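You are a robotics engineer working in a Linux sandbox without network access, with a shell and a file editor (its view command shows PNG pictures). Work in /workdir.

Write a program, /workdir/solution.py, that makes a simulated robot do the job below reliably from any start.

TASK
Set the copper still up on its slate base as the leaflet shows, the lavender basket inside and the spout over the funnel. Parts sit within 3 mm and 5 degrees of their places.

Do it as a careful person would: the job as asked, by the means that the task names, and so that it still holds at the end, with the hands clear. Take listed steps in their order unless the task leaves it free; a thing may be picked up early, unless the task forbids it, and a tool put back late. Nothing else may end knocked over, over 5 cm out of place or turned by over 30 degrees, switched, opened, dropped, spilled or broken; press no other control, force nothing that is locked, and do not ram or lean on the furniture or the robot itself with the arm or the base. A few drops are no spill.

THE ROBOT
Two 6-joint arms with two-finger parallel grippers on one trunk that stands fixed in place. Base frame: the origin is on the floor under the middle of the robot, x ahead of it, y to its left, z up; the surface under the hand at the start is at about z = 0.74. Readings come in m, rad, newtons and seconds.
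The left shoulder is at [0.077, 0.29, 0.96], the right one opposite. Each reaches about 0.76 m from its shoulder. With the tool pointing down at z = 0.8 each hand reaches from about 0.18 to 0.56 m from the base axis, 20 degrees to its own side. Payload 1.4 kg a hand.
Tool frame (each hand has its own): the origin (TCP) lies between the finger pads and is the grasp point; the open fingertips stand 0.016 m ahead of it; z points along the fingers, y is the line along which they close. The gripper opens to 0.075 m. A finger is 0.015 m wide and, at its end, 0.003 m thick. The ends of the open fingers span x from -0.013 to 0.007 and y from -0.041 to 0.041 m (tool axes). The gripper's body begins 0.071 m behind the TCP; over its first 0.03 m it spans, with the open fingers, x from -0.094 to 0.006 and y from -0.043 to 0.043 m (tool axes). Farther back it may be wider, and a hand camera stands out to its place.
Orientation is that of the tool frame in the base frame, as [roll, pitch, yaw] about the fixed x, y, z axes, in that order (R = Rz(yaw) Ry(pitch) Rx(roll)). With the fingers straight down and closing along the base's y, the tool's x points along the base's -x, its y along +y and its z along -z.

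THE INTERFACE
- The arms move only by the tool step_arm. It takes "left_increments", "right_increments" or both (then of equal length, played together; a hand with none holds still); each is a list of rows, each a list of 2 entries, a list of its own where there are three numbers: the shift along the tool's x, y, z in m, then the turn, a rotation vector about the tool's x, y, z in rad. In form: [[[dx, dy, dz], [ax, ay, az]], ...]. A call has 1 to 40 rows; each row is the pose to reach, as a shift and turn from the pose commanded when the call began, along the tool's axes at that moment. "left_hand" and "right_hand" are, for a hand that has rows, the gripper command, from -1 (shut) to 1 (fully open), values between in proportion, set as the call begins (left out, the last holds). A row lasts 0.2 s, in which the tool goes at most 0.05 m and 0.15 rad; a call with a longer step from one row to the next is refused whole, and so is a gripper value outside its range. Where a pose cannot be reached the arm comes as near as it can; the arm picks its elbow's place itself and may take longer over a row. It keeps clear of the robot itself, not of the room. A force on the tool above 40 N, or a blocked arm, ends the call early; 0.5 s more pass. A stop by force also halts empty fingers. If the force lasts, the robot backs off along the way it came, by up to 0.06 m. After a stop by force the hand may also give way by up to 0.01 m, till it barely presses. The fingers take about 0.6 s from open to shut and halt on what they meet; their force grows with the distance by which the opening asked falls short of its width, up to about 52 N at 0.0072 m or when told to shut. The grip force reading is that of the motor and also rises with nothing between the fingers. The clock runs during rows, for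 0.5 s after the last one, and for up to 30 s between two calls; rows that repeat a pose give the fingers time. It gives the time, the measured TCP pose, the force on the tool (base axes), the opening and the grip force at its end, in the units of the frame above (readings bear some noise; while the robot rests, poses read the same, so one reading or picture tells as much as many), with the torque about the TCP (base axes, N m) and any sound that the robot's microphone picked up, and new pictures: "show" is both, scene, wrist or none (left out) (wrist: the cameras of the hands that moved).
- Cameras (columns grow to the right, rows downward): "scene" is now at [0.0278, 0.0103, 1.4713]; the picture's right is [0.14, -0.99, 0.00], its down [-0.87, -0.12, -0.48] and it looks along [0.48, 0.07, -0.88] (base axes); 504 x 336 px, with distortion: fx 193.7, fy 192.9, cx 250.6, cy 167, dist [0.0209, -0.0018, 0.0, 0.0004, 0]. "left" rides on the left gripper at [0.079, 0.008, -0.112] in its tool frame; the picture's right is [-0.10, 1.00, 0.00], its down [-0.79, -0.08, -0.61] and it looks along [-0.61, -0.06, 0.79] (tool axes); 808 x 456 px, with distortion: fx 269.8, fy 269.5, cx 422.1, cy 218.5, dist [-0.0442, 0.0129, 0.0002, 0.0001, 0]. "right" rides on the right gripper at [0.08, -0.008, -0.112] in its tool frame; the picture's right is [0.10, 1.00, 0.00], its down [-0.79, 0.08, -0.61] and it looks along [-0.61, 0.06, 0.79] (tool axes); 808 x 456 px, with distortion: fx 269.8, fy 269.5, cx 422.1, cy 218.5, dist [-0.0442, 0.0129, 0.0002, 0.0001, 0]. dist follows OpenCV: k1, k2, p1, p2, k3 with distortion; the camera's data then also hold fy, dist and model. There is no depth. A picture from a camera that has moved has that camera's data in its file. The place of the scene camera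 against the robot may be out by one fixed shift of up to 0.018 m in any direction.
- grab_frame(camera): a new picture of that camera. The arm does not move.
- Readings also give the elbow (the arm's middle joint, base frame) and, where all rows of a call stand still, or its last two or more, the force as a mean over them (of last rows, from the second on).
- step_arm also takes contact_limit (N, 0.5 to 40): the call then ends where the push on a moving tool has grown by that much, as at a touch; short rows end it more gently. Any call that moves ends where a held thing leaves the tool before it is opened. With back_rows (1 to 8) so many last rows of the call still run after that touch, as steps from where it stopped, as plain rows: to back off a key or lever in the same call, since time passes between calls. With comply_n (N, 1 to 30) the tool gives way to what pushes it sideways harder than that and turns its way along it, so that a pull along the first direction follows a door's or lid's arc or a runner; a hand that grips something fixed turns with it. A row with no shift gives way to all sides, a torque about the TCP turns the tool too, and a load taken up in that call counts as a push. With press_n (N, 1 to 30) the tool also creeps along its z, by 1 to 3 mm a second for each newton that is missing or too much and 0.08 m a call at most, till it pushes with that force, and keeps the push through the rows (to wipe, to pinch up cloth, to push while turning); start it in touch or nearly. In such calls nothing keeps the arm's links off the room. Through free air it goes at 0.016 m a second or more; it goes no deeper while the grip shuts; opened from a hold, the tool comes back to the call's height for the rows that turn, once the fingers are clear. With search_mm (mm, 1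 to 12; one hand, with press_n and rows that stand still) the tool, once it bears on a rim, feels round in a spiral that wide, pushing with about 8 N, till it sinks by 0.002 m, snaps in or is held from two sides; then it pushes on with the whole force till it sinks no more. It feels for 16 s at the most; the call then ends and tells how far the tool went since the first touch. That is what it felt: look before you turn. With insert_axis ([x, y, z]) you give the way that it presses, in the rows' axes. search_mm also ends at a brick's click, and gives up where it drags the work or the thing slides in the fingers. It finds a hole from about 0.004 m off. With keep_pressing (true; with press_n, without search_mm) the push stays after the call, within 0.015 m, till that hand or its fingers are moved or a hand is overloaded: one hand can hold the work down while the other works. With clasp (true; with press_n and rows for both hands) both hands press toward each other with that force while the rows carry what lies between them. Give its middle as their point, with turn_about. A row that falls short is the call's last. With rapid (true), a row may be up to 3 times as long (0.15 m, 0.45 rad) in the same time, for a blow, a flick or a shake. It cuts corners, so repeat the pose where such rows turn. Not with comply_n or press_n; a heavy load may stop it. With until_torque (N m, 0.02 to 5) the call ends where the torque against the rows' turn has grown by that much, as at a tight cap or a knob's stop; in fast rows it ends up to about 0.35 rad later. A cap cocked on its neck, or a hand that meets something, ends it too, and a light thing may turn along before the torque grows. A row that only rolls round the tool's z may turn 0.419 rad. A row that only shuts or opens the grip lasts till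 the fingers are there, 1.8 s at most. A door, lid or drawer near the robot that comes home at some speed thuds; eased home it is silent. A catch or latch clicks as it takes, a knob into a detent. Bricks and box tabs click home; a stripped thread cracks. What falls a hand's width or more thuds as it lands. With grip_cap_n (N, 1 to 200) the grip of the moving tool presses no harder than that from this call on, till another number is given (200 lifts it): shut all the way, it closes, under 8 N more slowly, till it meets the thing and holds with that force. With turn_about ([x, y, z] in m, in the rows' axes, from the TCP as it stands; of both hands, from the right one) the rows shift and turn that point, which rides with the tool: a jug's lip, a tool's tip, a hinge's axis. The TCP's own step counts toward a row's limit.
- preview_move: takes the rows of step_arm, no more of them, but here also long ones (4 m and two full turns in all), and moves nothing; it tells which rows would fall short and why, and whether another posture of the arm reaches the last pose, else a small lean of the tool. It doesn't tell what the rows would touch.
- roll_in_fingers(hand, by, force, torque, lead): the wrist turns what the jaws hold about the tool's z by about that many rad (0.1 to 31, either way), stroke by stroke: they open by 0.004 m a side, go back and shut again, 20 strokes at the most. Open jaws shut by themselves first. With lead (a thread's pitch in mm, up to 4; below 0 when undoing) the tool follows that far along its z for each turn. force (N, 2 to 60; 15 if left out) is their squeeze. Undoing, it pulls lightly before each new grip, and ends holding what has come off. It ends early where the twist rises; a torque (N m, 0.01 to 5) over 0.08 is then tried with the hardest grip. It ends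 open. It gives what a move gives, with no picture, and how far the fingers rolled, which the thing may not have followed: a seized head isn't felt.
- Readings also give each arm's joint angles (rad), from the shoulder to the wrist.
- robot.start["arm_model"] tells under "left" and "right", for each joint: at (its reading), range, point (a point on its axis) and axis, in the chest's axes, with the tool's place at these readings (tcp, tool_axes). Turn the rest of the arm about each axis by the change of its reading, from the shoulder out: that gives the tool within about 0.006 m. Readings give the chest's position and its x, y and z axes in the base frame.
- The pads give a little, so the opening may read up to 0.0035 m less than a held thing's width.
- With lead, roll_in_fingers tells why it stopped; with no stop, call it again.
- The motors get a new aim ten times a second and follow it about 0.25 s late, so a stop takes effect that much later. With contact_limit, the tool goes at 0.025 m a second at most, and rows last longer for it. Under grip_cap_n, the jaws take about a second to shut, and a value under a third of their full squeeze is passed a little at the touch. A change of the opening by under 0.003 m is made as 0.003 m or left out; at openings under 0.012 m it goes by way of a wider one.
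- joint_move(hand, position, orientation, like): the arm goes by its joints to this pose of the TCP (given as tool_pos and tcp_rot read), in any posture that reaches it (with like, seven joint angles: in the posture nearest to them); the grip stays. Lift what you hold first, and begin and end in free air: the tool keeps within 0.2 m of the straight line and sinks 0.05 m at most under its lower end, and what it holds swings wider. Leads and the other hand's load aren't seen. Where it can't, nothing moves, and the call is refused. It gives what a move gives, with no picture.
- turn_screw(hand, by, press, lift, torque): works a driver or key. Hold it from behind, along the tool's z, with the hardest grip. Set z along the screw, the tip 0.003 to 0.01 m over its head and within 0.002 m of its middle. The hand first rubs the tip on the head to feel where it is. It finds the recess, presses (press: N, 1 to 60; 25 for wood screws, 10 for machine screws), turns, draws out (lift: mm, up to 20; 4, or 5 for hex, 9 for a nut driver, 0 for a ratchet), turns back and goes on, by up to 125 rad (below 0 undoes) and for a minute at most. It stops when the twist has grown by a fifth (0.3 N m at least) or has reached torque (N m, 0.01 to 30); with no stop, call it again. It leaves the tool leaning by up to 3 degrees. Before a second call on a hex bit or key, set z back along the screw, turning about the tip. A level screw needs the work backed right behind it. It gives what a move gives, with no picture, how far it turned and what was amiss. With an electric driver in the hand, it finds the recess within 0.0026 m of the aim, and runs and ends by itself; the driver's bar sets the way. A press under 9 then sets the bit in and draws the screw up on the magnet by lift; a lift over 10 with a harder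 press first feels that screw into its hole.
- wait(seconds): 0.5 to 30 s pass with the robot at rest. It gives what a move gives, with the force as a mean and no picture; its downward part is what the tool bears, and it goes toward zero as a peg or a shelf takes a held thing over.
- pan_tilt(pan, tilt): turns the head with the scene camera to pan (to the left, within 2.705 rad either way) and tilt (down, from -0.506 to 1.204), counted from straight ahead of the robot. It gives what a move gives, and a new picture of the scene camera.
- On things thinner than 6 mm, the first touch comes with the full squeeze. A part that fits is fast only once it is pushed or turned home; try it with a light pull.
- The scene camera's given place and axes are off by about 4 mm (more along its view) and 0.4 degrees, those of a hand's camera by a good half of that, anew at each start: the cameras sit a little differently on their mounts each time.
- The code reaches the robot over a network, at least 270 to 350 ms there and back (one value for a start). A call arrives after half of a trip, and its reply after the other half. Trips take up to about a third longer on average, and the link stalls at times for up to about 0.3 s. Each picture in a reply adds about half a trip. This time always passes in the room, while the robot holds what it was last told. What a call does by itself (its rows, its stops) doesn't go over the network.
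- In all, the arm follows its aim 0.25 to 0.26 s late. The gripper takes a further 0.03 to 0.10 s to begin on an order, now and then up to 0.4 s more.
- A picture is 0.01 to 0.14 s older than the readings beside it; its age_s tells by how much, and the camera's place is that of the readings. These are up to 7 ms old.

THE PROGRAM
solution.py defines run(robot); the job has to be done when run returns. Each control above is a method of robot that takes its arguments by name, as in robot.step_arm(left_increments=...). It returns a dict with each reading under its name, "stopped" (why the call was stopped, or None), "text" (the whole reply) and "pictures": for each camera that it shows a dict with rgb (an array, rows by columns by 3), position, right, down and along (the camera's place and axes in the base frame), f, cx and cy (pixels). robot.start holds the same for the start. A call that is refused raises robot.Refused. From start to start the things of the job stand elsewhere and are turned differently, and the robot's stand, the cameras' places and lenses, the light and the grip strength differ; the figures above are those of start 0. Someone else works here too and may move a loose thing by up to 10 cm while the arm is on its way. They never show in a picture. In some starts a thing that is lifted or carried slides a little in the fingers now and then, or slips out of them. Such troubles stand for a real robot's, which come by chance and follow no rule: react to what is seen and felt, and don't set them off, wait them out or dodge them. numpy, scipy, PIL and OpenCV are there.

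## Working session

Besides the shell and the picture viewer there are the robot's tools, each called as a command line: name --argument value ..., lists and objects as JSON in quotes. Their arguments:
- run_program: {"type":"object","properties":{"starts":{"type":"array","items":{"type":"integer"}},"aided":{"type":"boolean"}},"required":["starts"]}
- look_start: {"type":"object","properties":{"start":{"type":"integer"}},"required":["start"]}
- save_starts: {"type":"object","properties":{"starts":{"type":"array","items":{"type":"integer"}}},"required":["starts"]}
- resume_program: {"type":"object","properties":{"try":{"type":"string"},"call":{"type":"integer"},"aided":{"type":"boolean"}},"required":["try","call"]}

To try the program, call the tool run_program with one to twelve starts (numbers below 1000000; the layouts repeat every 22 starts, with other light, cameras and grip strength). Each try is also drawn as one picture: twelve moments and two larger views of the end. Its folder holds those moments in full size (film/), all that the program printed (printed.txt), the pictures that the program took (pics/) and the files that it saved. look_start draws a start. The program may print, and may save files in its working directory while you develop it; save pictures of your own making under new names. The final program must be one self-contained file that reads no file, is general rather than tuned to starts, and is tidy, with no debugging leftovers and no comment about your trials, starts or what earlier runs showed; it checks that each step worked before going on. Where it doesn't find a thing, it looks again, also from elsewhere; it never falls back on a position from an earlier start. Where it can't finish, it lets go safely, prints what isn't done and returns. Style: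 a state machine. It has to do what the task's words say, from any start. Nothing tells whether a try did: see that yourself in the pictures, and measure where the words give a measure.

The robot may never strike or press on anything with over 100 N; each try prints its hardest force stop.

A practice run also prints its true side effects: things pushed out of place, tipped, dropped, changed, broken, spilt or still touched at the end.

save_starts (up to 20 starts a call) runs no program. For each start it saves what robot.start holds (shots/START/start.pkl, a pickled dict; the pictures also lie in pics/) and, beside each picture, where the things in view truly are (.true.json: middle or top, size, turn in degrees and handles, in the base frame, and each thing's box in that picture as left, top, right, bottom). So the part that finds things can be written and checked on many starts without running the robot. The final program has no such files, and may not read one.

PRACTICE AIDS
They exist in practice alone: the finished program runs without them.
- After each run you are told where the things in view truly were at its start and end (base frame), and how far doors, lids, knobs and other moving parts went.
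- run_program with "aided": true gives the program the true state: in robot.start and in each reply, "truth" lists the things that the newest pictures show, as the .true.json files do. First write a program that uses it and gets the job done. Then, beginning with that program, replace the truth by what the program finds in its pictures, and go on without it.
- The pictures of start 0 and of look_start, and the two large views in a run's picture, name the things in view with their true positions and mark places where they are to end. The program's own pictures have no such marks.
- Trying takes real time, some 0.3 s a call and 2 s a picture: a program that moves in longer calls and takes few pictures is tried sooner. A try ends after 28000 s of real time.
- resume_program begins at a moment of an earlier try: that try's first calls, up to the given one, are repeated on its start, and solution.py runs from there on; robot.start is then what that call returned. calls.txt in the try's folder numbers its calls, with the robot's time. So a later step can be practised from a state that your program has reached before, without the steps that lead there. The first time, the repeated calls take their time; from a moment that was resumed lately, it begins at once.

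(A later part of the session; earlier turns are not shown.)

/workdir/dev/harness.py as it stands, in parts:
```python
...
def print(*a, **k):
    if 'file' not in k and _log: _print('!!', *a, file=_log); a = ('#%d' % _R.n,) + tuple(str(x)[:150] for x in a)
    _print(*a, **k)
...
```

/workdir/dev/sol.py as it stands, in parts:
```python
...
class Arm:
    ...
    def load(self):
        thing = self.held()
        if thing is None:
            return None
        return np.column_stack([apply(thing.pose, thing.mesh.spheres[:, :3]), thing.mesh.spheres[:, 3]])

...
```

```bash
cd /workdir && cat src/60_room.py src/65_plan.py
```

```text
# ---------------------------------------------------------------- room for the arms

def finger_spheres():
    """Rows of x, y, z and radius that fill the finger on the +y side of a shut hand."""
    levels, fronts, thicknesses, backs = np.transpose([(z, b[0], c[1], d) for z, _, b, c, d in FINGER_SECTIONS])
    rows, z = [], levels[-1] - 1.4
    while z > -55:
        front, radius, back = (np.interp(z, levels, row) for row in (fronts, thicknesses / 2, backs))
        count = int((front - back) / max(1.9 * radius, 4)) + 1
        rows += [(x, radius, z, radius) for x in np.linspace(back + radius, front - radius, count)]
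        z -= max(1.5 * radius, 4)
    return np.array(rows) * MM


FINGER_SPHERES = finger_spheres()
HAND_SPHERES = MM * np.array(
    [(x, y, z, 18) for x in (-82, -55, -28, -2) for y in (-32, -11, 11, 32) for z in (-75, -92)]
    + [(-44, 0, z, 38) for z in (-115, -145, -175, -200)] + [(83, 0, -120, 30), (52, 0, -120, 20), (22, 0, -115, 20)])
LINK_SPHERES = {3: MM * np.array([(0, 0, z, 50) for z in (0, 37, 74)]),
                2: MM * np.array([(0, 0, 0, 58)] + [(-60, 0, z, 52) for z in (10, 60, 110, 160, 205)]),
                1: MM * np.array([(0, 0, z, 58) for z in (130, 200)])}
FAR = 60 * MM
PARK = {"left": pose(pointing_down(30 * DEG), (0.23, 0.43, 1.02)), "right": pose(pointing_down(), (0.25, -0.32, 1.03))}


def finger_points(gaps, spheres=FINGER_SPHERES):
    """In the tool frame, for each gap: the centres of both fingers' spheres; and their radii."""
    one = spheres[:, :3] + np.multiply.outer(np.asarray(gaps) / 2, Y)[..., None, :]
    return np.concatenate([one, one * (1, -1, 1)], -2), np.tile(spheres[:, 3], 2)


def body(calibration, tools, gaps, load=None, rough=False):
    """An arm as spheres at each of many tool poses: centres, radii, and how many are of the fingers and the load."""
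    fingers, radii = finger_points(gaps, FINGER_SPHERES[::4] + (0, 0, 0, 1.5 * MM) if rough else FINGER_SPHERES)
    if load is not None:
        fingers = np.concatenate([fingers, np.broadcast_to(load[:, :3], (len(tools), len(load), 3))], 1)
        radii = np.r_[radii, load[:, 3]]
    frames = link_frames(calibration.hand, calibration.solve(tools)[0])
    centres = [apply(tools, fingers), apply(tools, HAND_SPHERES[:, :3])]
    centres += [apply(calibration.seat() @ frames[k], spheres[:, :3]) for k, spheres in LINK_SPHERES.items()]
    others = [spheres[:, 3] for spheres in (HAND_SPHERES, *LINK_SPHERES.values())]
    return np.concatenate(centres, 1), np.concatenate([radii, *others]), len(radii)


def other(hand):
    return HANDS[1 - HANDS.index(hand)]


class Room:
    """What an arm has to keep clear of: table, wall, its stand, clutter, the known things and the other arm."""

    DECK_FRONT, DECK_TOP = 0.157, 0.802
    POSTS = ((0.0, 0.0, 1.6), (0.06, 0.3, 0.97), (0.06, -0.3, 0.97))

    def __init__(self, world):
        self.world = world
        self.near_edge, self.right_edge = 0.15, -0.25
        self.clutter = None
        self.bodies = {}

    def set_clutter(self, heights):
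        cells = np.argwhere(heights[::2, ::2, None] > np.arange(0, 0.3, 2 * Volume.CELL)) * 2 * Volume.CELL
        self.clutter = Field(cells + (*TABLE_AREA[0], TABLE_Z), 2 * Volume.CELL, FAR) if len(cells) else None

    def set_arm(self, hand, tool, gap, load=None):
        centres, radii, _ = body(self.world.arms[hand], tool[None], [gap], load)
        self.bodies[hand] = np.float32(centres[0]), np.float32(radii)

    @contextlib.contextmanager
    def arms_parked(self, hands=HANDS):
        actual = dict(self.bodies)
        for hand in hands:
            self.set_arm(hand, PARK[hand], 0.0)
        try:
            yield
        finally:
            self.bodies = actual

    def distances(self, points, radii, skip=(), beside=None):
        """From spheres to all but the table and the things to skip; beside names an arm that is in the way."""
        points, radii = np.float32(points), np.broadcast_to(np.float32(radii), points.shape[:-1])
        x, y, z = np.moveaxis(points, -1, 0)
        distance = np.minimum(y - min(-0.48, self.right_edge - 0.18), FAR + radii)
        distance = np.minimum(distance, np.hypot(np.maximum(x - self.DECK_FRONT, 0), np.maximum(z - self.DECK_TOP, 0)))
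        for a, b, top in self.POSTS:
            distance = np.minimum(distance, np.maximum(np.hypot(x - a, y - b) - 0.05, z - top))
        if self.clutter is not None:
            distance = np.minimum(distance, self.clutter(points) - 3 * MM)
        for thing in self.world.things.values():
            if thing.pose is not None and thing.holder is None and thing.name not in skip:
                corners = apply(thing.pose, thing.mesh.corners)
                near = within_box(points, distance, corners.min(0), corners.max(0))
                found = thing.mesh.distance(apply(inverse(thing.pose), points[near]))
                distance[near] = np.minimum(distance[near], found)
        if beside in self.bodies:
            centres, sizes = self.bodies[beside]
            near = within_box(points, distance, (centres - sizes[:, None]).min(0), (centres + sizes[:, None]).max(0))
            for group in (sizes < 6 * MM, (sizes >= 6 * MM) & (sizes < 25 * MM), sizes >= 25 * MM):
                found, k = cKDTree(centres[group]).query(points[near])
                distance[near] = np.minimum(distance[near], found - sizes[group][k])
        return distance - radii

    def clearances(self, hand, tools, gaps, skip=(), load=None, rough=False):
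        """For each tool pose: fingers to the table, fingers and load to all else, the rest of the arm to all."""
        centres, radii, count = body(self.world.arms[hand], tools, np.broadcast_to(gaps, len(tools)), load, rough)
        height, distance = centres[..., 2] - radii - TABLE_Z, self.distances(centres, radii, skip, other(hand))
        return np.column_stack([height[:, :count].min(1), distance[:, :count].min(1),
                                np.minimum(height, distance)[:, count:].min(1)])

    def path(self, hand, start, goal, gap, load=None, skip=()):
        """Tool poses from start to goal with the clearance at each, or None. A load is carried low."""
        best = None
        for lanes in ((4,) if load is not None else (0, 4)):
            tools, ends = self.lattice(hand, start, goal, lanes)
            shape, tools = tools.shape[:3], tools.reshape(-1, 4, 4)
            margin, clearance = self.world.arms[hand].solve(tools)[1], np.full(len(tools), -1.0)
            reached = margin > min(0.04, *margin[ends] - 0.01)
            clearance[reached] = self.clearances(hand, tools[reached], gap, skip, load, rough=True).min(1)
            wanted = 40 * MM if load is None else 28 * MM
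            toll = 1 + 30 * np.maximum(1 - clearance / wanted, 0) ** 3 + 20 * np.maximum(0.2 - margin, 0)
            if load is not None:
                toll += 12 * (tools[:, 2, 3] - tools[:, 2, 3].min())
            least = min(8 * MM, *clearance[ends] - 1.5 * MM)
            route = cheapest_route(tools, np.where(reached & (clearance > least), toll, np.inf), shape, *ends)
            if route is not None:
                best = smoothed(tools[route]), clearance[route]
                if clearance[route].min() > min(20 * MM, *clearance[ends] - 3 * MM):
                    break
        return best

    def lattice(self, hand, start, goal, lanes):
        """Tool poses by progress, lane and height between two poses, and the indices of these two."""
        calibration, (a, b) = self.world.arms[hand], (start[:3, 3], goal[:3, 3])
        q0, q1 = calibration.solve(np.array([start, goal]))[0]
        count = int(max(np.linalg.norm((b - a)[:2]) / 0.016, np.abs(q1 - q0).max() / 0.12)) + 3
        progress = np.linspace(0, 1, count)[:, None]
        R = (calibration.seat() @ forward(hand, q0 + progress * (q1 - q0)))[:, :3, :3]
        low, high = sorted((a[2], b[2]))
        heights = np.r_[np.linspace(low, high, int((high - low) / 0.018) + 2), np.arange(high + 0.016, max(high + 0.1, 1.13), 0.018)]
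        aside = np.arange(-lanes, lanes + 1)[:, None] * 0.028 * unit(np.cross(Z, b - a + 1e-6 * X))
        places = ((a + progress * (b - a))[:, None] + aside)[:, :, None] * (1, 1, 0) + heights[:, None] * Z
        ends = [(k, lanes, np.abs(heights - z).argmin()) for k, z in ((0, a[2]), (count - 1, b[2]))]
        return pose(R[:, None, None], places), np.ravel_multi_index(np.transpose(ends), places.shape[:3])


def within_box(points, reach, low, high):
    outside = np.maximum(np.abs(points - np.float32(high + low) / 2) - np.float32(high - low) / 2, 0)
    return np.square(outside) @ np.ones(3, np.float32) < np.square(np.maximum(reach, 1e-3))


def cheapest_route(tools, toll, shape, first, last):
    """The indices of the cheapest way through a lattice of poses, or None."""
    cells = np.argwhere(np.isfinite(toll).reshape(shape))
    sources, targets = [], []
    for step in itertools.product((0, 1), (-1, 0, 1), (-1, 0, 1)):
        inside = ((cells + step >= 0) & (cells + step < shape)).all(1) & any(step)
        sources.append(np.ravel_multi_index(cells[inside].T, shape))
        targets.append(np.ravel_multi_index((cells[inside] + step).T, shape))
    i, j = np.concatenate(sources), np.concatenate(targets)
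    length = np.linalg.norm(tools[i, :3] * (0.05, 0.05, 0.05, 1) - tools[j, :3] * (0.05, 0.05, 0.05, 1), axis=(1, 2))
    cost = (length + 1e-6) * (toll[i] + toll[j])
    graph = sparse.csr_matrix((cost[np.isfinite(cost)], (i[np.isfinite(cost)], j[np.isfinite(cost)])), (len(toll),) * 2)
    before, route = sparse.csgraph.dijkstra(graph, indices=first, return_predecessors=True)[1], [last]
    while route[-1] != first:
        route.append(before[route[-1]])
        if route[-1] < 0:
            return None
    return route[::-1]


def smoothed(tools):
    tools = tools.copy()
    tools[1:-1, :3, 3] = (tools[:-2, :3, 3] + 3 * tools[1:-1, :3, 3] + tools[2:, :3, 3]) / 5
    return tools
# ---------------------------------------------------------------- grasps and moves

SPINS = np.arange(0, 360, 15) * DEG
FINGERTIP = np.array([-1.5, 0, 14.8]) * MM
FULL_GAP = 75 * MM
STANDOFF = 38 * MM
GRASP = np.dtype([("tool", float, (4, 4)), ("point", float, 3), ("width", float), ("gap", float), ("cost", float),
                  ("kind", int)])
Move = collections.namedtuple("Move", "cost hand grasp goal onto")


def back(distance):
    return shift(z=-distance)


def band(frames, width, depths, tilts, cost=0.0, square=0, rooms=(9, 5)):
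    """Grasps across a width (mm), closing along the y of each frame; the tips pass its origin by a depth.

    They lean from its z by the tilts (degrees); those that lean by `square` are the surest.
    """
    rows = []
    for depth, tilt, room in itertools.product(depths, tilts, rooms):
        row = np.zeros(len(frames), GRASP)
        row["tool"] = frames @ pose(rot_y(np.pi - tilt * DEG)) @ shift(*depth * MM * Z - FINGERTIP)
        row["point"], row["width"], row["gap"] = frames[:, :3, 3], width * MM, min((width + 2 * room) * MM, FULL_GAP)
        row["cost"] = cost + ((abs(tilt) - square) / 30) ** 2 + (max(depths) - depth) / 2
        rows.append(row)
    return rows


def around(z, width, depths, cost=0.0, most=100, square=0):
    return band(shift(z=z * MM) @ pose(rot_z(SPINS)), width, depths, range(-most, most + 1, 10), cost, square)


def hoop(radius, z):
    return [row for side in (1, -1) for row in band(
        pose(rot_z(SPINS)) @ pose(rot_z(side * np.pi / 2), (radius * MM, 0, z * MM)), 4.1, (10,), range(-40, 41, 10))]


def along_pipe():
    slope, rows = np.arctan2(19.1, 133), []
    for x, half in itertools.product((42, 62, 88, 114), (0, SPINS[1] / 2)):
        frames = pose(rot_y(np.pi / 2 + slope), (x * MM, 0, (25 - (x - 7) * np.tan(slope)) * MM)) @ pose(rot_z(SPINS + half))
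        rows += band(frames, 12, (9, 6.5, 4), (-115, -90, -65, 65, 90, 115), ((x - 62) / 40) ** 2, 90, (9, 5, 3))
    for x, z in ((0, 2.5), (140, -22.5)):
        rows += band(shift(x * MM, 0, z * MM) @ pose(rot_z(SPINS)), 20.6, (6,), range(-140, 141, 20), 14, 90)
    return rows


BANDS = {"burner": lambda: around(17, 49.8, (4.5, 3)), "wide stand": lambda: hoop(48.15, 53.5),
         "boiler": lambda: around(70, 57.6, (6, 4.5, 3)), "basket": lambda: around(50.5, 13.8, (7, 5)),
         "dome": lambda: around(73.5, 23, (7.5, 5)), "flask": lambda: around(23, 44, (8, 6)) + around(49, 23, (5,), 1),
         "funnel": lambda: around(29.5, 40.4, (7, 5)), "tall stand": lambda: hoop(38.15, 83.5),
         "pot": lambda: around(79, 23, (10, 6)), "pipe": along_pipe,
         "thermometer": lambda: around(45, 11.8, (5, 3.5), most=130, square=60)}


def tightness(clearance, usual, least):
    return np.where(clearance > least, np.square(usual / np.maximum(clearance, least)), np.inf)


@functools.cache
def grasps(name):
    """A table of grasps with a column for each spin. Those of one kind differ only in depth and opening."""
    table = np.array(BANDS[name]())
    tools, distance = table["tool"].reshape(-1, 4, 4), MESHES[name].distance
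    fingers, radii = finger_points(table["gap"].ravel())
    near = np.min([(distance(apply(tools @ back(d), fingers)) - radii).min(1) for d in (0, 8 * MM, 16 * MM)], 0)
    far = (distance(apply(tools, HAND_SPHERES[:, :3])) - HAND_SPHERES[:, 3]).min(1)
    table["cost"] += (tightness(near, 3.5 * MM, 1.2 * MM) + tightness(far, 6 * MM, 2 * MM)).reshape(table.shape)
    places = np.column_stack([tools[:, :3, :3].reshape(-1, 9), table["point"].reshape(-1, 3)]).round(3) + 0.0
    table["kind"] = np.unique(places, axis=0, return_inverse=True)[1].reshape(table.shape)
    return table[np.isfinite(table["cost"]).any(1)]


def alike_spins(name):
    """Which spins of a grasp are the same by the part's symmetry."""
    period = 1 if name in ROUND else len(SPINS) // 4 if "stand" in name else len(SPINS)
    return np.subtract.outer(np.arange(len(SPINS)), np.arange(len(SPINS))) % period == 0


def above_table(tools, gaps):
    fingers, radii = finger_points(gaps, FINGER_SPHERES[::4])
    return (((apply(tools, fingers)[..., 2] - radii).min(-1) > TABLE_Z)
            & ((apply(tools, HAND_SPHERES[:, :3])[..., 2] - HAND_SPHERES[:, 3]).min(-1) > TABLE_Z))


class Planner:
    """Chooses hand and grasp. Where one grasp can't serve both ends, the part goes by the table or the other hand."""

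    STOPOVER_COST = 8.0

    def __init__(self, world, room):
        self.world, self.room = world, room

    def strain(self, hand, tools):
        """The cost of reaching tool poses, with the ways to them and up from them."""
        stops = (tools, tools @ back(STANDOFF), shift(z=50 * MM) @ tools)
        margin = np.min([self.world.arms[hand].solve(M)[1] for M in stops], 0)
        return np.where(margin > 0.05, np.square(np.maximum(0.3 - margin, 0) / 0.12), np.inf)

    def rate(self, hand, name, M, table):
        """For each grasp of a table, the cost of holding the part so at the pose M."""
        tools = M @ table["tool"]
        cost = np.where(np.isfinite(table["cost"]) & above_table(tools, table["gap"]), self.strain(hand, tools), np.inf)
        least = np.full(cost.shape + (3,), np.inf)
        for rise, retreat in ((0, 0), (0, 15 * MM), (0, STANDOFF), (25 * MM, 0), (50 * MM, 0)):
            left = np.isfinite(cost) & (least[..., 1:].min(-1) > MM)
            if left.any():
                stops = shift(z=rise) @ tools[left] @ back(retreat)
                least[left] = np.minimum(least[left], self.room.clearances(hand, stops, table["gap"][left], [name]))
        return (cost + tightness(least[..., 0] + 2 * MM, 4 * MM, 2.5 * MM) + tightness(least[..., 1], 4 * MM, 1.5 * MM)
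                + tightness(least[..., 2], 12 * MM, 3 * MM))

    def direct(self, hand, name, seat, pick, put):
        table, solve = grasps(name), self.world.arms[hand].solve
        q0, q1 = (solve(M @ table["tool"])[0] for M in (self.world.things[name].pose, seat))
        cost = (table["cost"] + pick)[:, :, None] + put[:, None] + np.where(alike_spins(name), 0, np.inf)
        cost += 0.3 * np.abs(q0[:, :, None] - q1[:, None])[..., 3:].sum(-1)
        kind, i, j = np.unravel_index(cost.argmin(), cost.shape)
        return Move(cost[kind, i, j], hand, table[kind, i], seat @ pose(rot_z(SPINS[j] - SPINS[i])), "seat")

    @contextlib.contextmanager
    def built_up_to(self, step):
        """Imagines the parts before a step of the leaflet in their seats."""
        things = self.world.things
        loose = {name: things[name].pose for name in list(SEATS)[:list(SEATS).index(step)]}
        for name in loose:
            things[name].pose = things["base"].pose @ SEATS[name].pose
        try:
            yield
        finally:
            for name, M in loose.items():
                things[name].pose = M

    def time_to_fetch(self, name):
        """The step before which a part has to be brought out, as the still would be in the way later; or None."""
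        def cost(step):
            """The mean of the three best grasps at a step; a missing one counts as a poor one."""
            with self.built_up_to(step), self.room.arms_parked():
                costs = np.min([table["cost"] + self.rate(hand, name, M, table) for hand in HANDS], 0).ravel()
            return np.r_[np.minimum(costs[cheapest(costs, 3, table["kind"].ravel())], 40), 20, 20, 20][:3].mean() + 20 * np.isinf(costs).all()

        table, M = grasps(name), self.world.things[name].pose
        steps, at_its_turn = list(SEATS)[:list(SEATS).index(name)], cost(name)
        if at_its_turn < self.STOPOVER_COST or not steps:
            return None
        costs = np.array([cost(step) for step in steps])
        return steps[np.flatnonzero(costs <= costs.min() + 1)[-1]] if costs.min() < at_its_turn - self.STOPOVER_COST else None

    def choose(self, name, seat, ways, giver=None):
        """The best next move of a part onto its seat, the table or into the air; or None."""
        hands = [hand for hand in HANDS if hand != giver]
        table, M = grasps(name), self.world.things[name].pose
        with self.room.arms_parked(hands):
            picks = {hand: self.rate(hand, name, M, table) for hand in hands}
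        with self.built_up_to(name), self.room.arms_parked():
            puts = {hand: self.rate(hand, name, seat, table) for hand in HANDS}
        moves = [self.direct(hand, name, seat, picks[hand], puts[hand]) for hand in hands if "seat" in ways]
        if all(move.cost > 2 * self.STOPOVER_COST for move in moves):
            firsts = {hand: (table["cost"] + picks[hand]).ravel() for hand in hands}
            seconds = {hand: (table["cost"] + np.where(alike_spins(name), puts[hand][:, None], np.inf).min(-1)).ravel()
                       for hand in HANDS}
            handed_on = {hand: np.minimum(cost, table["cost"].ravel() + 3 * self.STOPOVER_COST) for hand, cost in seconds.items()}
            for onto, poses, costs in self.stopovers(name):
                if onto in ways and len(poses):
                    rest = handed_on if (name, onto) == ("pipe", "table") else seconds
                    with self.room.arms_parked():
                        moves += self.by_way_of(name, onto, poses, costs, firsts, rest)
        return min((move for move in moves if np.isfinite(move.cost)), key=lambda move: move.cost, default=None)

    def stopovers(self, name):
        """Sets of poses, each alike but for place and yaw, in which a part can wait for a new grasp; with costs."""
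        mesh, random = MESHES[name], np.random.default_rng(0)
        rests = [("table", roll, TABLE_Z) for roll in resting_rolls(name)[:2 if name in ("pipe", "funnel") else 1]]
        if name == "pipe":
            rests += [("table", 72 * DEG, TABLE_Z), ("table", -72 * DEG, TABLE_Z)]
            rests += itertools.product(["air"], np.array([0, 30, -30, 60, -60]) * DEG, (0.85, 0.94))
        for onto, roll, height in rests:
            x, y, yaw = random.uniform((0.2, -0.4, 0), (0.58, 0.5, 2 * np.pi), (3000 if onto == "table" else 600, 3)).T
            poses = pose(rot_z(yaw), np.column_stack([x, y, 0 * x])) @ lying(mesh, rot_x(roll), height)
            points = apply(poses, mesh.spheres[::3, :3])
            free = self.room.distances(points, 0, [name]).min(1)
            if onto == "table":
                free = np.minimum(free, (points[..., :2] - (self.room.near_edge, self.room.right_edge)).min((1, 2)))
            cost = tightness(free, 35 * MM, 15 * MM)
            chosen = cheapest(cost + random.uniform(0, 6, len(cost)), 400)
            yield onto, poses[chosen], cost[chosen]

    def by_way_of(self, name, onto, poses, costs, firsts, seconds):
        """Moves to the best of some stopover poses, each with the cost of the whole way to the seat."""
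        table, moves = grasps(name).ravel(), []
        level = above_table(poses[0] @ table["tool"], table["gap"])
        for giver, taker in itertools.product(firsts, seconds):
            a, b = (cheapest(np.where(level, cost, np.inf), 70, table["kind"]) for cost in (firsts[giver], seconds[taker]))
            if not len(a) or not len(b) or (onto == "air" and giver == taker):
                continue
            first = costs[:, None] + firsts[giver][a] + self.strain(giver, poses[:, None] @ table["tool"][a])
            second = seconds[taker][b] + self.strain(taker, poses[:, None] @ table["tool"][b])
            crowding = hands_crowding(table[a], table[b]) if onto == "air" else np.zeros((len(a), len(b)))
            second = (np.float32(second)[:, None] + np.float32(crowding)).min(-1)
            k, i = np.unravel_index(cheapest((first + second).ravel(), 120), first.shape)
            if not len(k):
                continue
            first = costs[k] + firsts[giver][a[i]] + self.rate(giver, name, poses[k], table[a[i]])
            for n in cheapest(first + second[k, i], 5, k):
                M, grasp, parked = poses[k[n]], table[a[i[n]]], dict(self.room.bodies)
                if onto == "air":
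                    self.room.set_arm(giver, M @ grasp["tool"], grasp["gap"])
                with self.built_up_to(name):
                    rest = (seconds[taker][b] + self.rate(taker, name, M, table[b])).min()
                self.room.bodies = parked
                moves.append(Move(first[n] + rest + self.STOPOVER_COST, giver, grasp, M, onto))
        return moves

    def outlet(self, hand, name, grasp, goal, onto):
        """Where a held part can go with the grasp as it now is: its goal, a like seat, else the table; or None."""
        options = [(onto, goal[None], 0.0)]
        if onto == "seat":
            options.append((onto, goal @ pose(rot_z(SPINS[alike_spins(name)[0]])), 3.0))
        for way, poses, costs in itertools.chain(options, (entry for entry in self.stopovers(name) if entry[0] == "table")):
            costs = costs + self.rate(hand, name, poses, np.repeat(grasp[None], len(poses)))
            if np.isfinite(costs).any():
                return Move(costs.min(), hand, grasp, poses[costs.argmin()], way)
        return None

    def lookouts(self, hand, target, gap, load=None):
        """Tool poses from which the hand's camera has a free view of a point, and their costs."""
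        yaw, pitch, roll, distance = np.random.default_rng(0).uniform(
            (-2.2, -0.2, -1.9, 0.11), (2.2, 1.0, 1.9, 0.22), (600, 4)).T
        tools = pose(pointing_down(yaw, pitch, roll), target) @ pose(p=-distance[:, None] * Z)
        margin = self.world.arms[hand].solve(tools)[1]
        tools, distance = tools[margin > 0.12], distance[margin > 0.12]
        if not len(tools):
            return tools, distance
        clearance = self.room.clearances(hand, tools, gap, load=load, rough=True).min(1)
        eyes = (tools @ MOUNT[hand])[:, :3, 3]
        sight = target + np.linspace(0.25, 0.8, 12)[:, None] * (eyes - target)[:, None]
        hidden = self.room.distances(sight, 0, beside=other(hand)).min(1) < 15 * MM
        return tools, 10 * distance + 3 * hidden + tightness(clearance, 50 * MM, 25 * MM)


def cheapest(costs, count, kinds=None):
    """The indices of the lowest finite costs, only one of each kind."""
    order = np.argsort(costs, kind="stable")
    if kinds is not None:
        order = order[np.sort(np.unique(kinds[order], return_index=True)[1])]
    return order[np.isfinite(costs[order])][:count]


def hands_crowding(firsts, seconds):
    """The cost of two hands holding one part at once, for each pair of grasps."""
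    def spheres(table):
        fingers, radii = finger_points(table["gap"], FINGER_SPHERES[::6])
        solid = np.vstack([HAND_SPHERES[:32:2], HAND_SPHERES[32:], (*-HAND, 50 * MM)])
        return np.concatenate([apply(table["tool"], fingers), apply(table["tool"], solid[:, :3])], 1), np.r_[radii, solid[:, 3]]

    (a, radii), (b, _) = spheres(firsts), spheres(seconds)
    gaps = [(cdist(b.reshape(-1, 3), one) - radii).min(1).reshape(b.shape[:2]) - radii for one in a]
    return tightness(np.min(gaps, -1), 25 * MM, 10 * MM)


# ---------------------------------------------------------------- the leaflet

def on_base(ring, height, yaw=0):
    return pose(rot_z(yaw * DEG), (ring * MM, 0, height * MM))


Seat = collections.namedtuple("Seat", "pose support depth")
SEATS = {  # in the leaflet's order: the pose on the base, what carries the part, and how deep it enters
    "burner": Seat(on_base(WIDE_RING, 16), "base", 9 * MM),
    "wide stand": Seat(on_base(WIDE_RING, 16, 45), "base", 9 * MM),
    "boiler": Seat(on_base(WIDE_RING, 68.5), "wide stand", 7.5 * MM),
    "basket": Seat(on_base(WIDE_RING, 111.8), "boiler", 34 * MM),
    "dome": Seat(on_base(WIDE_RING, 130.5), "boiler", 17 * MM),
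    "flask": Seat(on_base(SMALL_RING, 16), "base", 9 * MM),
    "funnel": Seat(on_base(SMALL_RING, 56), "flask", 15 * MM),
    "tall stand": Seat(on_base(MIDDLE_RING, 16, 45), "base", 9 * MM),
    "pot": Seat(on_base(MIDDLE_RING, 98.5), "tall stand", 7.5 * MM),
    "pipe": Seat(on_base(WIDE_RING, 213.5), "dome", 13 * MM),
    "thermometer": Seat(on_base(WIDE_RING, 239.5), "pipe", 14 * MM)}
```

```bash
cd /workdir && cat dev/harness.py mk; cat dev/tools.py; ls runs runs/009_start9 | head -100
```

```text
# ======== dev hooks (not in the final program)
import os, pickle, time, json, sys, traceback
np.set_printoptions(precision=1, suppress=True, linewidth=200)
_NAMES = {'slate still base':'base','spirit burner':'burner','wide iron stand':'wide stand','copper boiler':'boiler','lavender basket':'basket','onion dome':'dome','small glass flask':'flask','enamel funnel':'funnel','tall iron stand':'tall stand','cooling pot':'pot','swan neck pipe':'pipe','thermometer':'thermometer','drilled oak block':'block'}
_CFG = json.load(open('/workdir/tmp/cfg.json'))
class _Robot:
    def __init__(s, r): s.r, s.start, s.Refused, s.n, s.truth, s.last = r, r.start, r.Refused, 0, {}, r.start
    def __getattr__(s, k):
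        def call(**kw):
            s.n += 1; rep = getattr(s.r, k)(**kw); s.last = rep
            for t in rep.get('truth', []):
                if t['name'] in _NAMES: s.truth[_NAMES[t['name']]] = dict(t, call=s.n)
            return rep
        return call
_log = None; _R = None; _calls = []; _obs = [0]
def log(*a):
    print(*a, file=_log); _log.flush()
_send = Arm.send
def _send2(self, poses, picture=False, gap=None):
    q0, c0 = self.q.copy(), solve_joints(self.hand, self.command)[0]
    try: _send(self, poses, picture, gap)
    finally:
        r = _R.last; h = self.hand; t = self.held()
        _calls.append(dict(n=_R.n, h=h, q0=q0, c0=c0, cmd=solve_joints(h, poses)[0], q=self.q.copy(), held=t and t.name, gap=self.gap, force=r[h + '_force'], by=[f.name for f in traceback.extract_stack()[-5:-1]]))
        log('   #%d %s rows %d lag(mrad) %s F %s gap %.1f' % (_R.n, h[0], len(poses), ((solve_joints(h, self.command)[0] - self.q) * 1e3).round().astype(int), np.round(r[h + '_force']).astype(int), self.gap * 1e3))
Arm.send = _send2
_line = Arm.line
def _line2(self, goal, *a, **k):
    _line(self, goal, *a, **k); t = self.held()
    log('      miss', self.miss(goal, FINGERTIP if t is None else t.pose[:3, 3]) * 1e3, '%.1fdeg' % (np.linalg.norm(turn_vector(goal[:3, :3] @ self.tool[:3, :3].T)) / DEG))
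Arm.line = _line2
_observe = Job.observe
def _observe2(self, arm):
    before, tools, pic, gap = self.world.snapshot(), dict(self.world.tools), arm.picture, arm.gap
    c0 = {n: self.things[n].centre() for n in self.world.known()}; t0 = time.time()
    v = _observe(self, arm)
    ok, jpg = cv2.imencode('.png', pic['rgb'])
    pickle.dump(dict(hand=arm.hand, gap=gap, pic=dict(pic, rgb=jpg), before=before, after=self.world.snapshot(), play=v.play, tools=tools, truth={k: t for k, t in _R.truth.items() if t['call'] == _R.n}, name=self.name), open('obs%04d.pkl' % _R.n, 'wb'))
    s = []
    for n in self.world.known():
        sh, c = self.world.support([v], n); d = np.linalg.norm(self.things[n].centre() - c0[n]) * 1e3
        if c >= 15 and (n == self.name or sh < .6 or d > 1): s.append('%s %.2f/%d d%.1f' % (n[:5], sh, c, d))
    log('   OBS #%d' % _R.n, '|'.join(s), 'play', v.play / DEG * 10, 'load %.2f' % arm.calibration.values[22], 'missing', list(self.missing), '%.1fs' % (time.time() - t0))
    return v
Job.observe = _observe2
def _state(job):
    d = {k: v for k, v in job.__dict__.items() if k not in ('world', 'things', 'room', 'planner', 'arms', 'move')}
    return dict(job=d, move=job.move and tuple(job.move), world=job.world.snapshot(), play={h: a.calibration.play for h, a in job.arms.items()}, cmd={h: a.command for h, a in job.arms.items()}, edges=(job.room.near_edge, job.room.right_edge), n=_R.n)
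_set_clutter = Room.set_clutter
def _sc(self, H):
    np.save('clutter.npy', H); _set_clutter(self, H)
Room.set_clutter = _sc
_enter = Job.enter
def _enter2(self, state):
    nm = state.__name__
    if nm not in ('survey', 'take_stock'): pickle.dump(dict(_state(self), state=nm), open('state%04d_%s.pkl' % (_R.n, nm), 'wb'))
    if nm == 'plan' and self.name == _CFG.get('stop'): return None
    m = self.move
    log('%s %s #%d t=%.0f real %.0f' % (nm.upper(), self.name, _R.n, _R.last['time_s'], time.time() - _T0), '' if nm != 'approach' else '%s %s cost %.1f lean %.0f/%.0f' % (m.hand, m.onto, m.cost, angle_between((self.part.pose @ m.grasp['tool'])[:3, 2], -Z) / DEG, angle_between((m.goal @ m.grasp['tool'])[:3, 2], -Z) / DEG))
    if nm == 'check' and self.part.pose is not None and m.onto == 'seat':
        off = inverse(self.place(self.name)) @ self.part.pose; c = self.part.mesh.centre * (self.name == 'pipe', 0, 1)
        log('   SITS', (apply(off, c) - c) * 1e3, 'tilt %.1f yaw %.1f' % (angle_between(off[:3, 2], Z) / DEG, heading(off[:3, 0]) / DEG))
    return _enter(self, state)
Job.enter = _enter2
_print = print
def print(*a, **k):
    if 'file' not in k and _log: _print('!!', *a, file=_log); a = ('#%d' % _R.n,) + tuple(str(x)[:150] for x in a)
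    _print(*a, **k)
def run(robot):
    global _log, _R, _T0
    _log = open('log.txt', 'w'); _R = _Robot(robot); _T0 = time.time(); job = Job(_R); state = job.survey
    if _CFG.get('resume'):
        s = pickle.load(open(_CFG['resume'], 'rb')); job.__dict__.update(s['job']); job.move = s['move'] and Move(*s['move']); job.world.restore(s['world'])
        job.room.near_edge, job.room.right_edge = s['edges']; job.room.set_clutter(np.load(os.path.dirname(_CFG['resume']) + '/clutter.npy')); _R.n = s['n']
        for h, a in job.arms.items(): a.command = s['cmd'][h]; a.calibration.play = s['play'][h]; a.refresh()
        state = getattr(job, s['state'])
    try:
        while state is not None: state = job.enter(state)
    finally:
        pickle.dump(_calls, open('calls.pkl', 'wb')); pickle.dump(dict(_state(job), state='end'), open('end.pkl', 'wb')); log('END real %.0f' % (time.time() - _T0))
#!/bin/bash
# ./mk ['{"stop":..,"resume":..}']  -> solution.py with dev hooks
cd /workdir; python build.py; cat dev/sol.py dev/harness.py > solution.py; echo "${1:-{\}}" > tmp/cfg.json; python -m py_compile solution.py; cat tmp/cfg.json
import sys; sys.path.insert(0,'/workdir/dev')
from sol import *
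import pickle, json, time, glob, os
np.set_printoptions(precision=2,suppress=True,linewidth=190)
def virt(view,tgt,half=0.06,n=400):
    z=np.array(tgt)-view.eye; d=np.linalg.norm(z); z/=d; x=unit(np.cross(z,Z)); y=np.cross(z,x)
    f=n/2/half*d; R=np.c_[x,y,z]
    u,w=np.meshgrid(np.arange(n)-n/2+.5,np.arange(n)-n/2+.5)
    uv=view.project(view.eye+np.stack([u/f,w/f,np.ones_like(u)],-1)@R.T)[0].astype(np.float32)
    im=cv2.remap(view.rgb,uv,None,cv2.INTER_CUBIC)
    def proj(P):
        Q=(P-view.eye)@R; return Q[:,:2]/Q[:,2:]*f+n/2-.5
    return im,proj
def crop(view,items,tgt,half=.06,n=400,gam=.75,dots=True,spacing=2.):
    im,proj=virt(view,tgt,half,n); im=np.ascontiguousarray(((im/255.)**gam*255).astype(np.uint8))
    for k,(mesh,M) in enumerate(items if dots else []):
        o=Outline(view,mesh,M,[b for j,b in enumerate(items) if j!=k],spacing,masked=False)
        for (a,b),s in zip(proj(o.points),o.rim):
            if abs(a)<5000 and abs(b)<5000: cv2.circle(im,(int(a*16),int(b*16)),13,(0,255,0) if s else (0,160,255),-1,cv2.LINE_AA,4)
    return im
def overlay(view,world,k=1,gam=.8):
    im=cv2.resize(((view.rgb/255.)**gam*255).astype(np.uint8),None,fx=k,fy=k,interpolation=cv2.INTER_CUBIC)
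    os_=[world.outline(view,n) for n,t in world.things.items() if t.pose is not None and (t.holder is None or t.holder==view.hand or t.holder in world.tools)]+finger_outlines(view)
    for o in os_:
        for (a,b),s in zip((o.uv+.5)*k-.5,o.rim): cv2.circle(im,(int(a*16),int(b*16)),11,(0,255,0) if s else (0,160,255),-1,cv2.LINE_AA,4)
    return im
def sheet(ims,cols,path='/workdir/tmp/a.png'):
    ims=list(ims); h=max(i.shape[0] for i in ims); w=max(i.shape[1] for i in ims)
    ims=[np.pad(i,((0,h-i.shape[0]),(0,w-i.shape[1]),(0,0))) for i in ims]; ims+=[np.zeros_like(ims[0])]*(-len(ims)%cols)
    cv2.imwrite(path,np.vstack([np.hstack(ims[i:i+cols]) for i in range(0,len(ims),cols)])[...,::-1])
def up(x,y,yaw=0,z=.74): return pose(rot_z(yaw*DEG),(x,y,z))
def cal(w,sd=False):
    for h,a in w.arms.items():
        v=a.values; s=np.sqrt(np.diag(w.covariance)[w.arm_slot[h]]); k=np.r_[[1/DEG]*10,[1000]*3,[1/DEG]*3,[1000]*3,[1/DEG]*3]
        print(h[0],*[(v*k)[a:b] for a,b in((0,6),(6,10),(10,13),(13,16),(16,19),(19,22))])
        if sd: print('   sd',s*k)
NAMES={'slate still base':'base','spirit burner':'burner','wide iron stand':'wide stand','copper boiler':'boiler','lavender basket':'basket','onion dome':'dome','small glass flask':'flask','enamel funnel':'funnel','tall iron stand':'tall stand','cooling pot':'pot','swan neck pipe':'pipe','thermometer':'thermometer','drilled oak block':'block','leaflet':'leaflet','label feeder':'feeder'}
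SETS={int(p.split('start')[1].split('/')[0]):p for p in glob.glob('/workdir/runs/00[78]_start*/survey.pkl')}
def truth(n):
    T={}
    for f in glob.glob(f'/workdir/shots/{n if n<40 else n%22}/pics/*.true.json'):
        d=json.load(open(f))
        for t in (d if isinstance(d,list) else d.get('things',d.get('truth'))):
            if t['name'] in NAMES: T.setdefault(NAMES[t['name']],t)
    return T
def true_pose(name,t):
    c=np.array(t['centre']); yaw=t['yaw']
    if 'stand' in name: yaw+=45
    if name=='pot': c=c-0.017*rot_z(yaw*DEG)[:,0]
    return up(c[0],c[1],yaw)
def survey(n,w):
    S=pickle.load(open(SETS[n],'rb'))
    return [View(w.arms[s['h']],s['r']['pictures'][s['h']],s['r'][s['h']+'_finger_gap']) for s in S]
def fitted(n,path='/workdir/tmp/fits.pkl'):
    w=World(); V=survey(n,w); snap,play=pickle.load(open(path,'rb'))[n]; w.restore(snap)
    for v,p in zip(V,play): v.play[:]=p; v.update()
    return w,V
def bestviews(V,p,k=3):
    p=np.array(p,float); ok=[v for v in V if v.sees(p+np.array([[0,0,0],[.03,0,0],[-.03,0,0],[0,.03,0],[0,-.03,0]]))[1].all()]
    return sorted(ok,key=lambda v:np.linalg.norm(v.eye-p))[:k]

def found(n):
    w=World(); V=survey(n,w); snap,plays=pickle.load(open(f'/workdir/tmp/found{n}.pkl','rb')); w.restore(snap,V,plays); return w,V
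def alltruth(n):
    T=truth(n)
    if n in SETS:
        for s in pickle.load(open(SETS[n],'rb')):
            for t in s['r'].get('truth',[]):
                if t['name'] in NAMES: T.setdefault(NAMES[t['name']],t)
    return T
runs:
002_start1
004_start3
005_start3
006_start3
007_start13
007_start4
008_start0
008_start11
008_start15
008_start17
008_start19
008_start2
008_start21
008_start31
008_start6
008_start8
009_start9

runs/009_start9:
calls.pkl
calls.txt
clutter.npy
end.pkl
film
film.png
log.txt
obs0021.pkl
obs0022.pkl
obs0026.pkl
obs0036.pkl
obs0037.pkl
obs0038.pkl
obs0044.pkl
obs0055.pkl
obs0056.pkl
obs0057.pkl
obs0063.pkl
obs0073.pkl
pics
printed.txt
solution.py
state0020_approach.pkl
state0020_plan.pkl
state0022_grasp.pkl
state0024_lift.pkl
state0025_carry.pkl
state0026_lower.pkl
state0033_release.pkl
state0036_approach.pkl
state0036_check.pkl
state0036_plan.pkl
state0038_grasp.pkl
state0042_lift.pkl
state0043_carry.pkl
state0044_lower.pkl
state0052_release.pkl
state0055_approach.pkl
state0055_check.pkl
state0055_plan.pkl
state0057_grasp.pkl
state0061_lift.pkl
state0062_carry.pkl
state0063_lower.pkl
state0070_release.pkl
state0073_check.pkl
state0073_plan.pkl
```

```bash
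cd /workdir && cat > tmp/lag1.py <<'E'
from tools import *
C=pickle.load(open('/workdir/runs/009_start9/calls.pkl','rb'))
for c in C:
    cmd=c['cmd']; allc=np.vstack([c['c0'],cmd])
    print('%3d %s %-6s n%2d'%(c['n'],c['h'][0],(c['held'] or '')[:6],len(cmd)),'dcmd',*['%5d'%v for v in (cmd[-1]-c['c0'])*1e3],'| dq',*['%5d'%v for v in (c['q']-c['q0'])*1e3],'| lag',*['%5.1f'%v for v in (cmd[-1]-c['q'])*1e3], c['by'][-3][:7] if c['by'][-1]!='grip' else 'grip')
E
./py tmp/lag1.py
```

```text
  1 l        n11 dcmd  1159  -303   234    67     3   637 | dq  1159  -302   239    53     2   633 | lag  -0.6  -1.0  -5.4  13.6   0.9   3.4 survey
  2 r        n 6 dcmd  -351  -336    72   265     5  -350 | dq  -345  -338    74   262     5  -343 | lag  -5.4   2.0  -2.0   3.0  -0.2  -7.0 survey
  3 l        n 6 dcmd   -48    76     4   -80     0   387 | dq   -45    72     0   -64     1   389 | lag  -4.1   2.1  -0.6  -1.8  -0.5   1.2 survey
  4 l        n 8 dcmd  -565   363  -128    18    62  -819 | dq  -575   356  -117     8    63  -820 | lag   6.1   9.9 -11.3   8.0  -1.4   3.0 survey
  5 l        n 9 dcmd  -748   -45   -57  -111   107  -491 | dq  -748   -36   -58  -108   105  -493 | lag   5.8   0.0  -9.7   4.7  -0.2   5.2 survey
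  6 l        n 8 dcmd    66   132  -343   171  -169   673 | dq    68   127  -345   168  -169   670 | lag   3.1   4.6  -8.1   7.7  -1.0   8.1 survey
  7 l        n18 dcmd    50  -262   766 -1368  -136  1771 | dq    54  -253   752 -1351  -132  1777 | lag  -1.0  -5.0   5.8  -9.2  -5.1   2.2 survey
  8 l        n19 dcmd   335   507 -1032  1280  -101 -1634 | dq   332   499 -1025  1270  -104 -1630 | lag   2.2   2.7  -1.1   1.3  -2.8  -1.5 survey
  9 l        n17 dcmd   169  -220   363    -2   157  1900 | dq   168  -216   365    -3   150  1896 | lag   3.7  -1.9  -2.8   2.3   4.0   2.5 survey
 10 l        n22 dcmd   460   144  -257  -128    81 -1893 | dq   463   146  -273  -117    84 -1887 | lag   1.4  -3.8  12.6  -8.2   0.8  -3.9 survey
 11 l        n 9 dcmd   280  -694   684   219     0   105 | dq   275  -688   690   209    -1    92 | lag   5.8 -10.1   6.1   2.2   1.8   8.8 survey
 12 r        n 4 dcmd     9    97    29  -127     0     9 | dq     2    95    25  -123     0     2 | lag   1.8   4.4   2.2  -1.5  -0.0   0.2 survey
 13 r        n 5 dcmd    88   -10   239  -296  -342   100 | dq    85    -5   233  -291  -339    95 | lag   5.1  -1.4   8.0  -6.8  -3.3   5.2 survey
 14 r        n 7 dcmd   165   530  -463   290    11   367 | dq   172   525  -450   277     8   374 | lag  -1.1   3.7  -4.4   5.6  -0.1  -2.4 survey
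 15 r        n 7 dcmd   565  -186   -23     7   334   265 | dq   563  -180   -26     9   332   263 | lag   0.5  -2.3  -1.5   3.8   2.1  -1.2 survey
 16 r        n 8 dcmd  -244   598  -862     7    37  -160 | dq  -245   589  -863    11    35  -161 | lag   1.2   6.6  -0.4   0.0   4.2  -1.1 survey
 17 r        n24 dcmd  -104  -892  1711 -1571  -357 -2386 | dq  -103  -880  1706 -1561  -350 -2386 | lag   0.2  -5.5   4.3  -9.5  -3.4  -1.0 survey
 18 r        n13 dcmd  -123   453  -940  1503   561   253 | dq  -123   449  -942  1498   556   246 | lag   0.9  -1.4   6.1  -4.2   2.1   6.4 survey
 19 r        n16 dcmd  -251   416  -725    43  -210  1305 | dq  -250   409  -708    34  -206  1308 | lag   0.2   6.3 -11.7   5.5  -2.3   3.1 survey
 20 r        n10 dcmd  -106 -1005  1034   142   -33   245 | dq  -104  -993  1017   149   -34   247 | lag  -1.9  -6.2   5.3  -1.9  -1.8   1.7 survey
 21 l        n25 dcmd  -956   311   236  -535     7  1649 | dq  -950   295   252  -542     9  1652 | lag  -0.2   5.7  -9.7   9.3  -0.8   6.2 travel
 22 l        n 6 dcmd    -4   142   131  -275     0    -6 | dq    -2   139   125  -267     0     1 | lag  -3.0   8.6  -3.8   1.4  -0.9  -1.9 line
 23 l        n 5 dcmd    -3   110    34  -138     0    -1 | dq    -3   113    30  -135    -1    -5 | lag  -2.6   6.3   0.2  -1.2  -0.4   2.7 line
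 24 l        n 1 dcmd     0     0     0     0     0     0 | dq    -1     1     0    -1    -2     0 | lag  -1.4   4.3  -0.4   0.7   1.7   1.9 grip
 25 l burner n 4 dcmd     0   -76   -26   102     0     0 | dq     0   -63   -21    96     0     0 | lag  -0.2  -8.7  -5.5   6.6   1.8   3.0 line
 26 l burner n11 dcmd  -249   350  -672   311     3    27 | dq  -246   337  -670   319    10    30 | lag  -2.8   4.5  -8.2  -0.9  -5.1   0.4 travel
 27 l burner n 3 dcmd     0    18     6   -24     3     0 | dq    -1    20     2   -26     0    -1 | lag  -1.7   2.5  -4.5   0.7  -1.1   2.6 line
 28 l burner n 2 dcmd     1    -2     3     1     3     2 | dq     0     2     3     2     3     2 | lag  -1.5  -2.5  -4.7   0.1  -0.4   2.7 line
 29 l burner n 2 dcmd     0    -4     0     0     0     0 | dq    -1    -1    -1    -2     0    -2 | lag   0.0  -6.3  -3.0   1.7   1.2   5.3 line
 30 l burner n 2 dcmd     1    -3     1     1     1     2 | dq     0     0     0     0     0     0 | lag   1.2  -9.7  -2.0   3.7   2.8   7.5 line
 31 l burner n 2 dcmd     1    -3     1     1     1     2 | dq     2     0    -1     7     5     9 | lag   0.2 -12.8   0.6  -1.6  -1.5   0.4 line
 32 l burner n 4 dcmd    -1    24    19   -50    -4    -7 | dq     0     5    18   -41    -4    -1 | lag  -0.3   5.8   2.0 -10.1  -1.3  -5.8 line
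 33 l burner n 2 dcmd     0    18     1    -8     0    -6 | dq    -2     9    10   -11    -5   -14 | lag   1.7  15.1  -7.0  -6.8   4.5   2.4 line
 34 l burner n 1 dcmd    -1   -15     7     6    -4    -2 | dq     0    -2     4    -3     0     0 | lag  -0.9   2.7  -4.1   3.4  -0.4   0.1 release
 35 l burner n 1 dcmd     0     0     0     0     0     0 | dq     0     0     0     0     0     0 | lag  -0.6   2.3  -4.7   4.4  -0.4   0.4 grip
 36 l        n10 dcmd     3  -139  -212   350     0     2 | dq     2  -126  -217   351     0     2 | lag   0.9 -10.5   0.6   2.8  -0.6   0.7 line
 37 l        n11 dcmd   854  -628   809  -137   153     2 | dq   845  -641   820  -144   146    -7 | lag   9.1   1.9 -10.7   9.9   6.7  11.2 travel
 38 l        n 6 dcmd   -43   110   184  -303     2   -42 | dq   -35   100   181  -296     0   -33 | lag   0.5  12.1  -7.8   2.3   8.8   2.9 line
 39 l        n 6 dcmd   -24   107    59  -163    10   -19 | dq   -20   114    53  -161    18    -9 | lag  -3.6   5.5  -1.5   0.2   1.3  -6.5 line
 40 l        n 2 dcmd    -4    -6     6    -2    -7    -9 | dq    -8     0     7    -8    -7   -17 | lag   1.1  -1.4  -3.1   6.5   1.5   1.7 line
 41 l        n 2 dcmd     4    -6    -1     6     0     8 | dq     2    -4     0     7    -1     2 | lag   3.3  -4.1  -4.2   5.8   3.1   7.1 line
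 42 l        n 1 dcmd     0     0     0     0     0     0 | dq     0    -2     0    -2     0     1 | lag   3.0  -1.2  -4.1   8.5   2.4   5.8 grip
 43 l wide s n 4 dcmd     0   -75   -45   121     0     0 | dq     0   -68   -36   130     0     0 | lag   2.2  -8.7 -12.7  -0.2   1.5   6.6 line
 44 l wide s n18 dcmd  -775   431  -694   125   -11  -708 | dq  -773   429  -706   132    -4  -706 | lag   0.4  -6.9  -0.4  -7.0  -5.4   4.3 travel
 45 l wide s n 3 dcmd     5    22    -2    -9    -4   -41 | dq     1    23    -1   -13    -6   -41 | lag   4.7  -8.2  -1.5  -3.3  -3.7   4.0 line
 46 l wide s n 2 dcmd     4    -1    -1     3     1     0 | dq     3    -1     6     1     0     0 | lag   5.9  -8.1  -8.5  -1.0  -2.3   2.7 line
 47 l wide s n 2 dcmd     1     0    -7     2     1    -1 | dq     4     2    -6     4     2    -2 | lag   2.5 -10.4  -8.8  -3.1  -3.6   3.7 line
 48 l wide s n 2 dcmd    -3    -2     0    -2    -1     1 | dq    -2    -3     1    -6     0     0 | lag   1.2  -9.4 -10.1   1.1  -5.1   5.1 line
 49 l wide s n 2 dcmd    -1     1    -1     4    -1     1 | dq    -1     0    -2     5     0     1 | lag   1.2  -8.5  -9.1  -0.6  -6.6   5.2 line
 50 l wide s n 4 dcmd     0    25    26   -51    -1     0 | dq     1    16    22   -43    -2    -1 | lag  -0.4   0.7  -5.4  -9.2  -5.3   6.5 line
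 51 l wide s n 2 dcmd    -1     9     3    -8     1     1 | dq    -1     8    -5     2     0     1 | lag  -0.2   1.3   4.1 -20.2  -3.8   6.7 line
 52 l wide s n 2 dcmd     0     0     9   -10     1     0 | dq     0     0     0     0     0     0 | lag  -0.2   2.0  13.2 -30.7  -2.3   6.7 line
 53 l wide s n 1 dcmd     0    -1   -13    30     2    -6 | dq     0    -2     4    -1     2     0 | lag   0.7   2.8  -4.3   1.9  -2.2   0.7 release
 54 l wide s n 1 dcmd     0     0     0     0     0     0 | dq     0     0     0     0     0     0 | lag   0.1   2.9  -4.4   1.9  -2.2   0.1 grip
 55 l        n10 dcmd    42  -144  -212   364     4    43 | dq    40  -138  -211   363     0    40 | lag   1.8  -3.8  -5.8   2.3   3.1   2.8 line
 56 l        n17 dcmd   733    13    10  -299  -179 -1025 | dq   732     4    11  -298  -177 -1020 | lag   3.0   4.9  -6.5   1.2   0.6  -1.8 travel
 57 l        n 6 dcmd     2   153    24  -178    -1     2 | dq     3   150    17  -170     1     1 | lag   2.9   8.2   0.4  -6.8  -1.7  -0.2 line
 58 l        n 6 dcmd     5   104   -19   -82     0     2 | dq     6   102   -14   -84     0     4 | lag   1.3  10.2  -5.5  -4.3  -2.7  -2.1 line
 59 l        n 2 dcmd    -1     1    -5     2     0    -1 | dq     0     3    -6     6     0     0 | lag   0.4   9.0  -5.3  -7.8  -3.4  -3.3 line
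 60 l        n 2 dcmd     0    -1     0    -3     0    -1 | dq     0     1    -4     1    -2    -5 | lag   0.3   6.0  -0.6 -12.9  -1.3   1.0 line
 61 l        n 1 dcmd     0     0     0     0     0     0 | dq     0    -7     0    -7     1     1 | lag   1.2  13.5  -0.9  -5.1  -2.3  -0.2 grip
 62 l boiler n 4 dcmd     0   -35   -54    89     0     0 | dq     1    -1   -30    85     1     1 | lag  -0.6 -20.1 -24.7  -1.5  -4.1  -1.5 line
 63 l boiler n21 dcmd  -699  -234    85   118    38    58 | dq  -700  -245    73   125    36    55 | lag   0.2  -9.0 -13.0  -9.1  -1.3   1.7 travel
 64 l boiler n 2 dcmd    -4     0    30   -40     2     0 | dq    -3     4    29   -38     0     1 | lag  -0.7 -13.4 -12.1 -11.1   0.6   0.7 line
 65 l boiler n 2 dcmd     0    -4     0    -1     1     0 | dq    -2     0    -2     5     0    -1 | lag   0.5 -18.1  -9.1 -18.7   3.4   1.6 line
 66 l boiler n 2 dcmd     1    -4     3    -7     2     0 | dq     1    -1     2   -12     2     1 | lag  -0.1 -21.8  -8.8 -13.8   3.3   1.1 line
 67 l boiler n 2 dcmd     0    -3     0     4     0     0 | dq    -1    -2     2    -2    -1    -3 | lag   0.7 -22.6 -11.3  -6.9   4.2   3.7 line
 68 l boiler n 2 dcmd     0     0    -2     6     0     2 | dq     1    -4     0    13     3     7 | lag   0.2 -19.4 -13.2 -13.8   1.9  -0.8 line
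 69 l boiler n 4 dcmd     0    14    37   -57    -2    -4 | dq     0     1    31   -47     0    -1 | lag  -1.8  -6.6  -7.3 -24.1  -0.7  -4.4 line
 70 l boiler n 2 dcmd    -1    12     5   -10    -2    -3 | dq    -3     4    11   -16    -6    -8 | lag  -0.2   1.6 -13.0 -17.9   3.1   0.9 line
 71 l boiler n 1 dcmd     0    -1    12    17    -3     0 | dq     0    -1     0     0     0     0 | lag  -1.0   1.1  -0.9  -0.2   0.0   0.0 release
 72 l boiler n 1 dcmd     0     0     0     0     0     0 | dq     0     2    -2     2     0     0 | lag  -1.8  -1.1   1.7  -2.6  -0.2  -0.8 grip
 73 l        n10 dcmd     7  -184  -138   326     2     6 | dq     3  -182  -127   317     0     1 | lag   2.1  -3.2  -9.1   6.2   1.6   3.7 line
```

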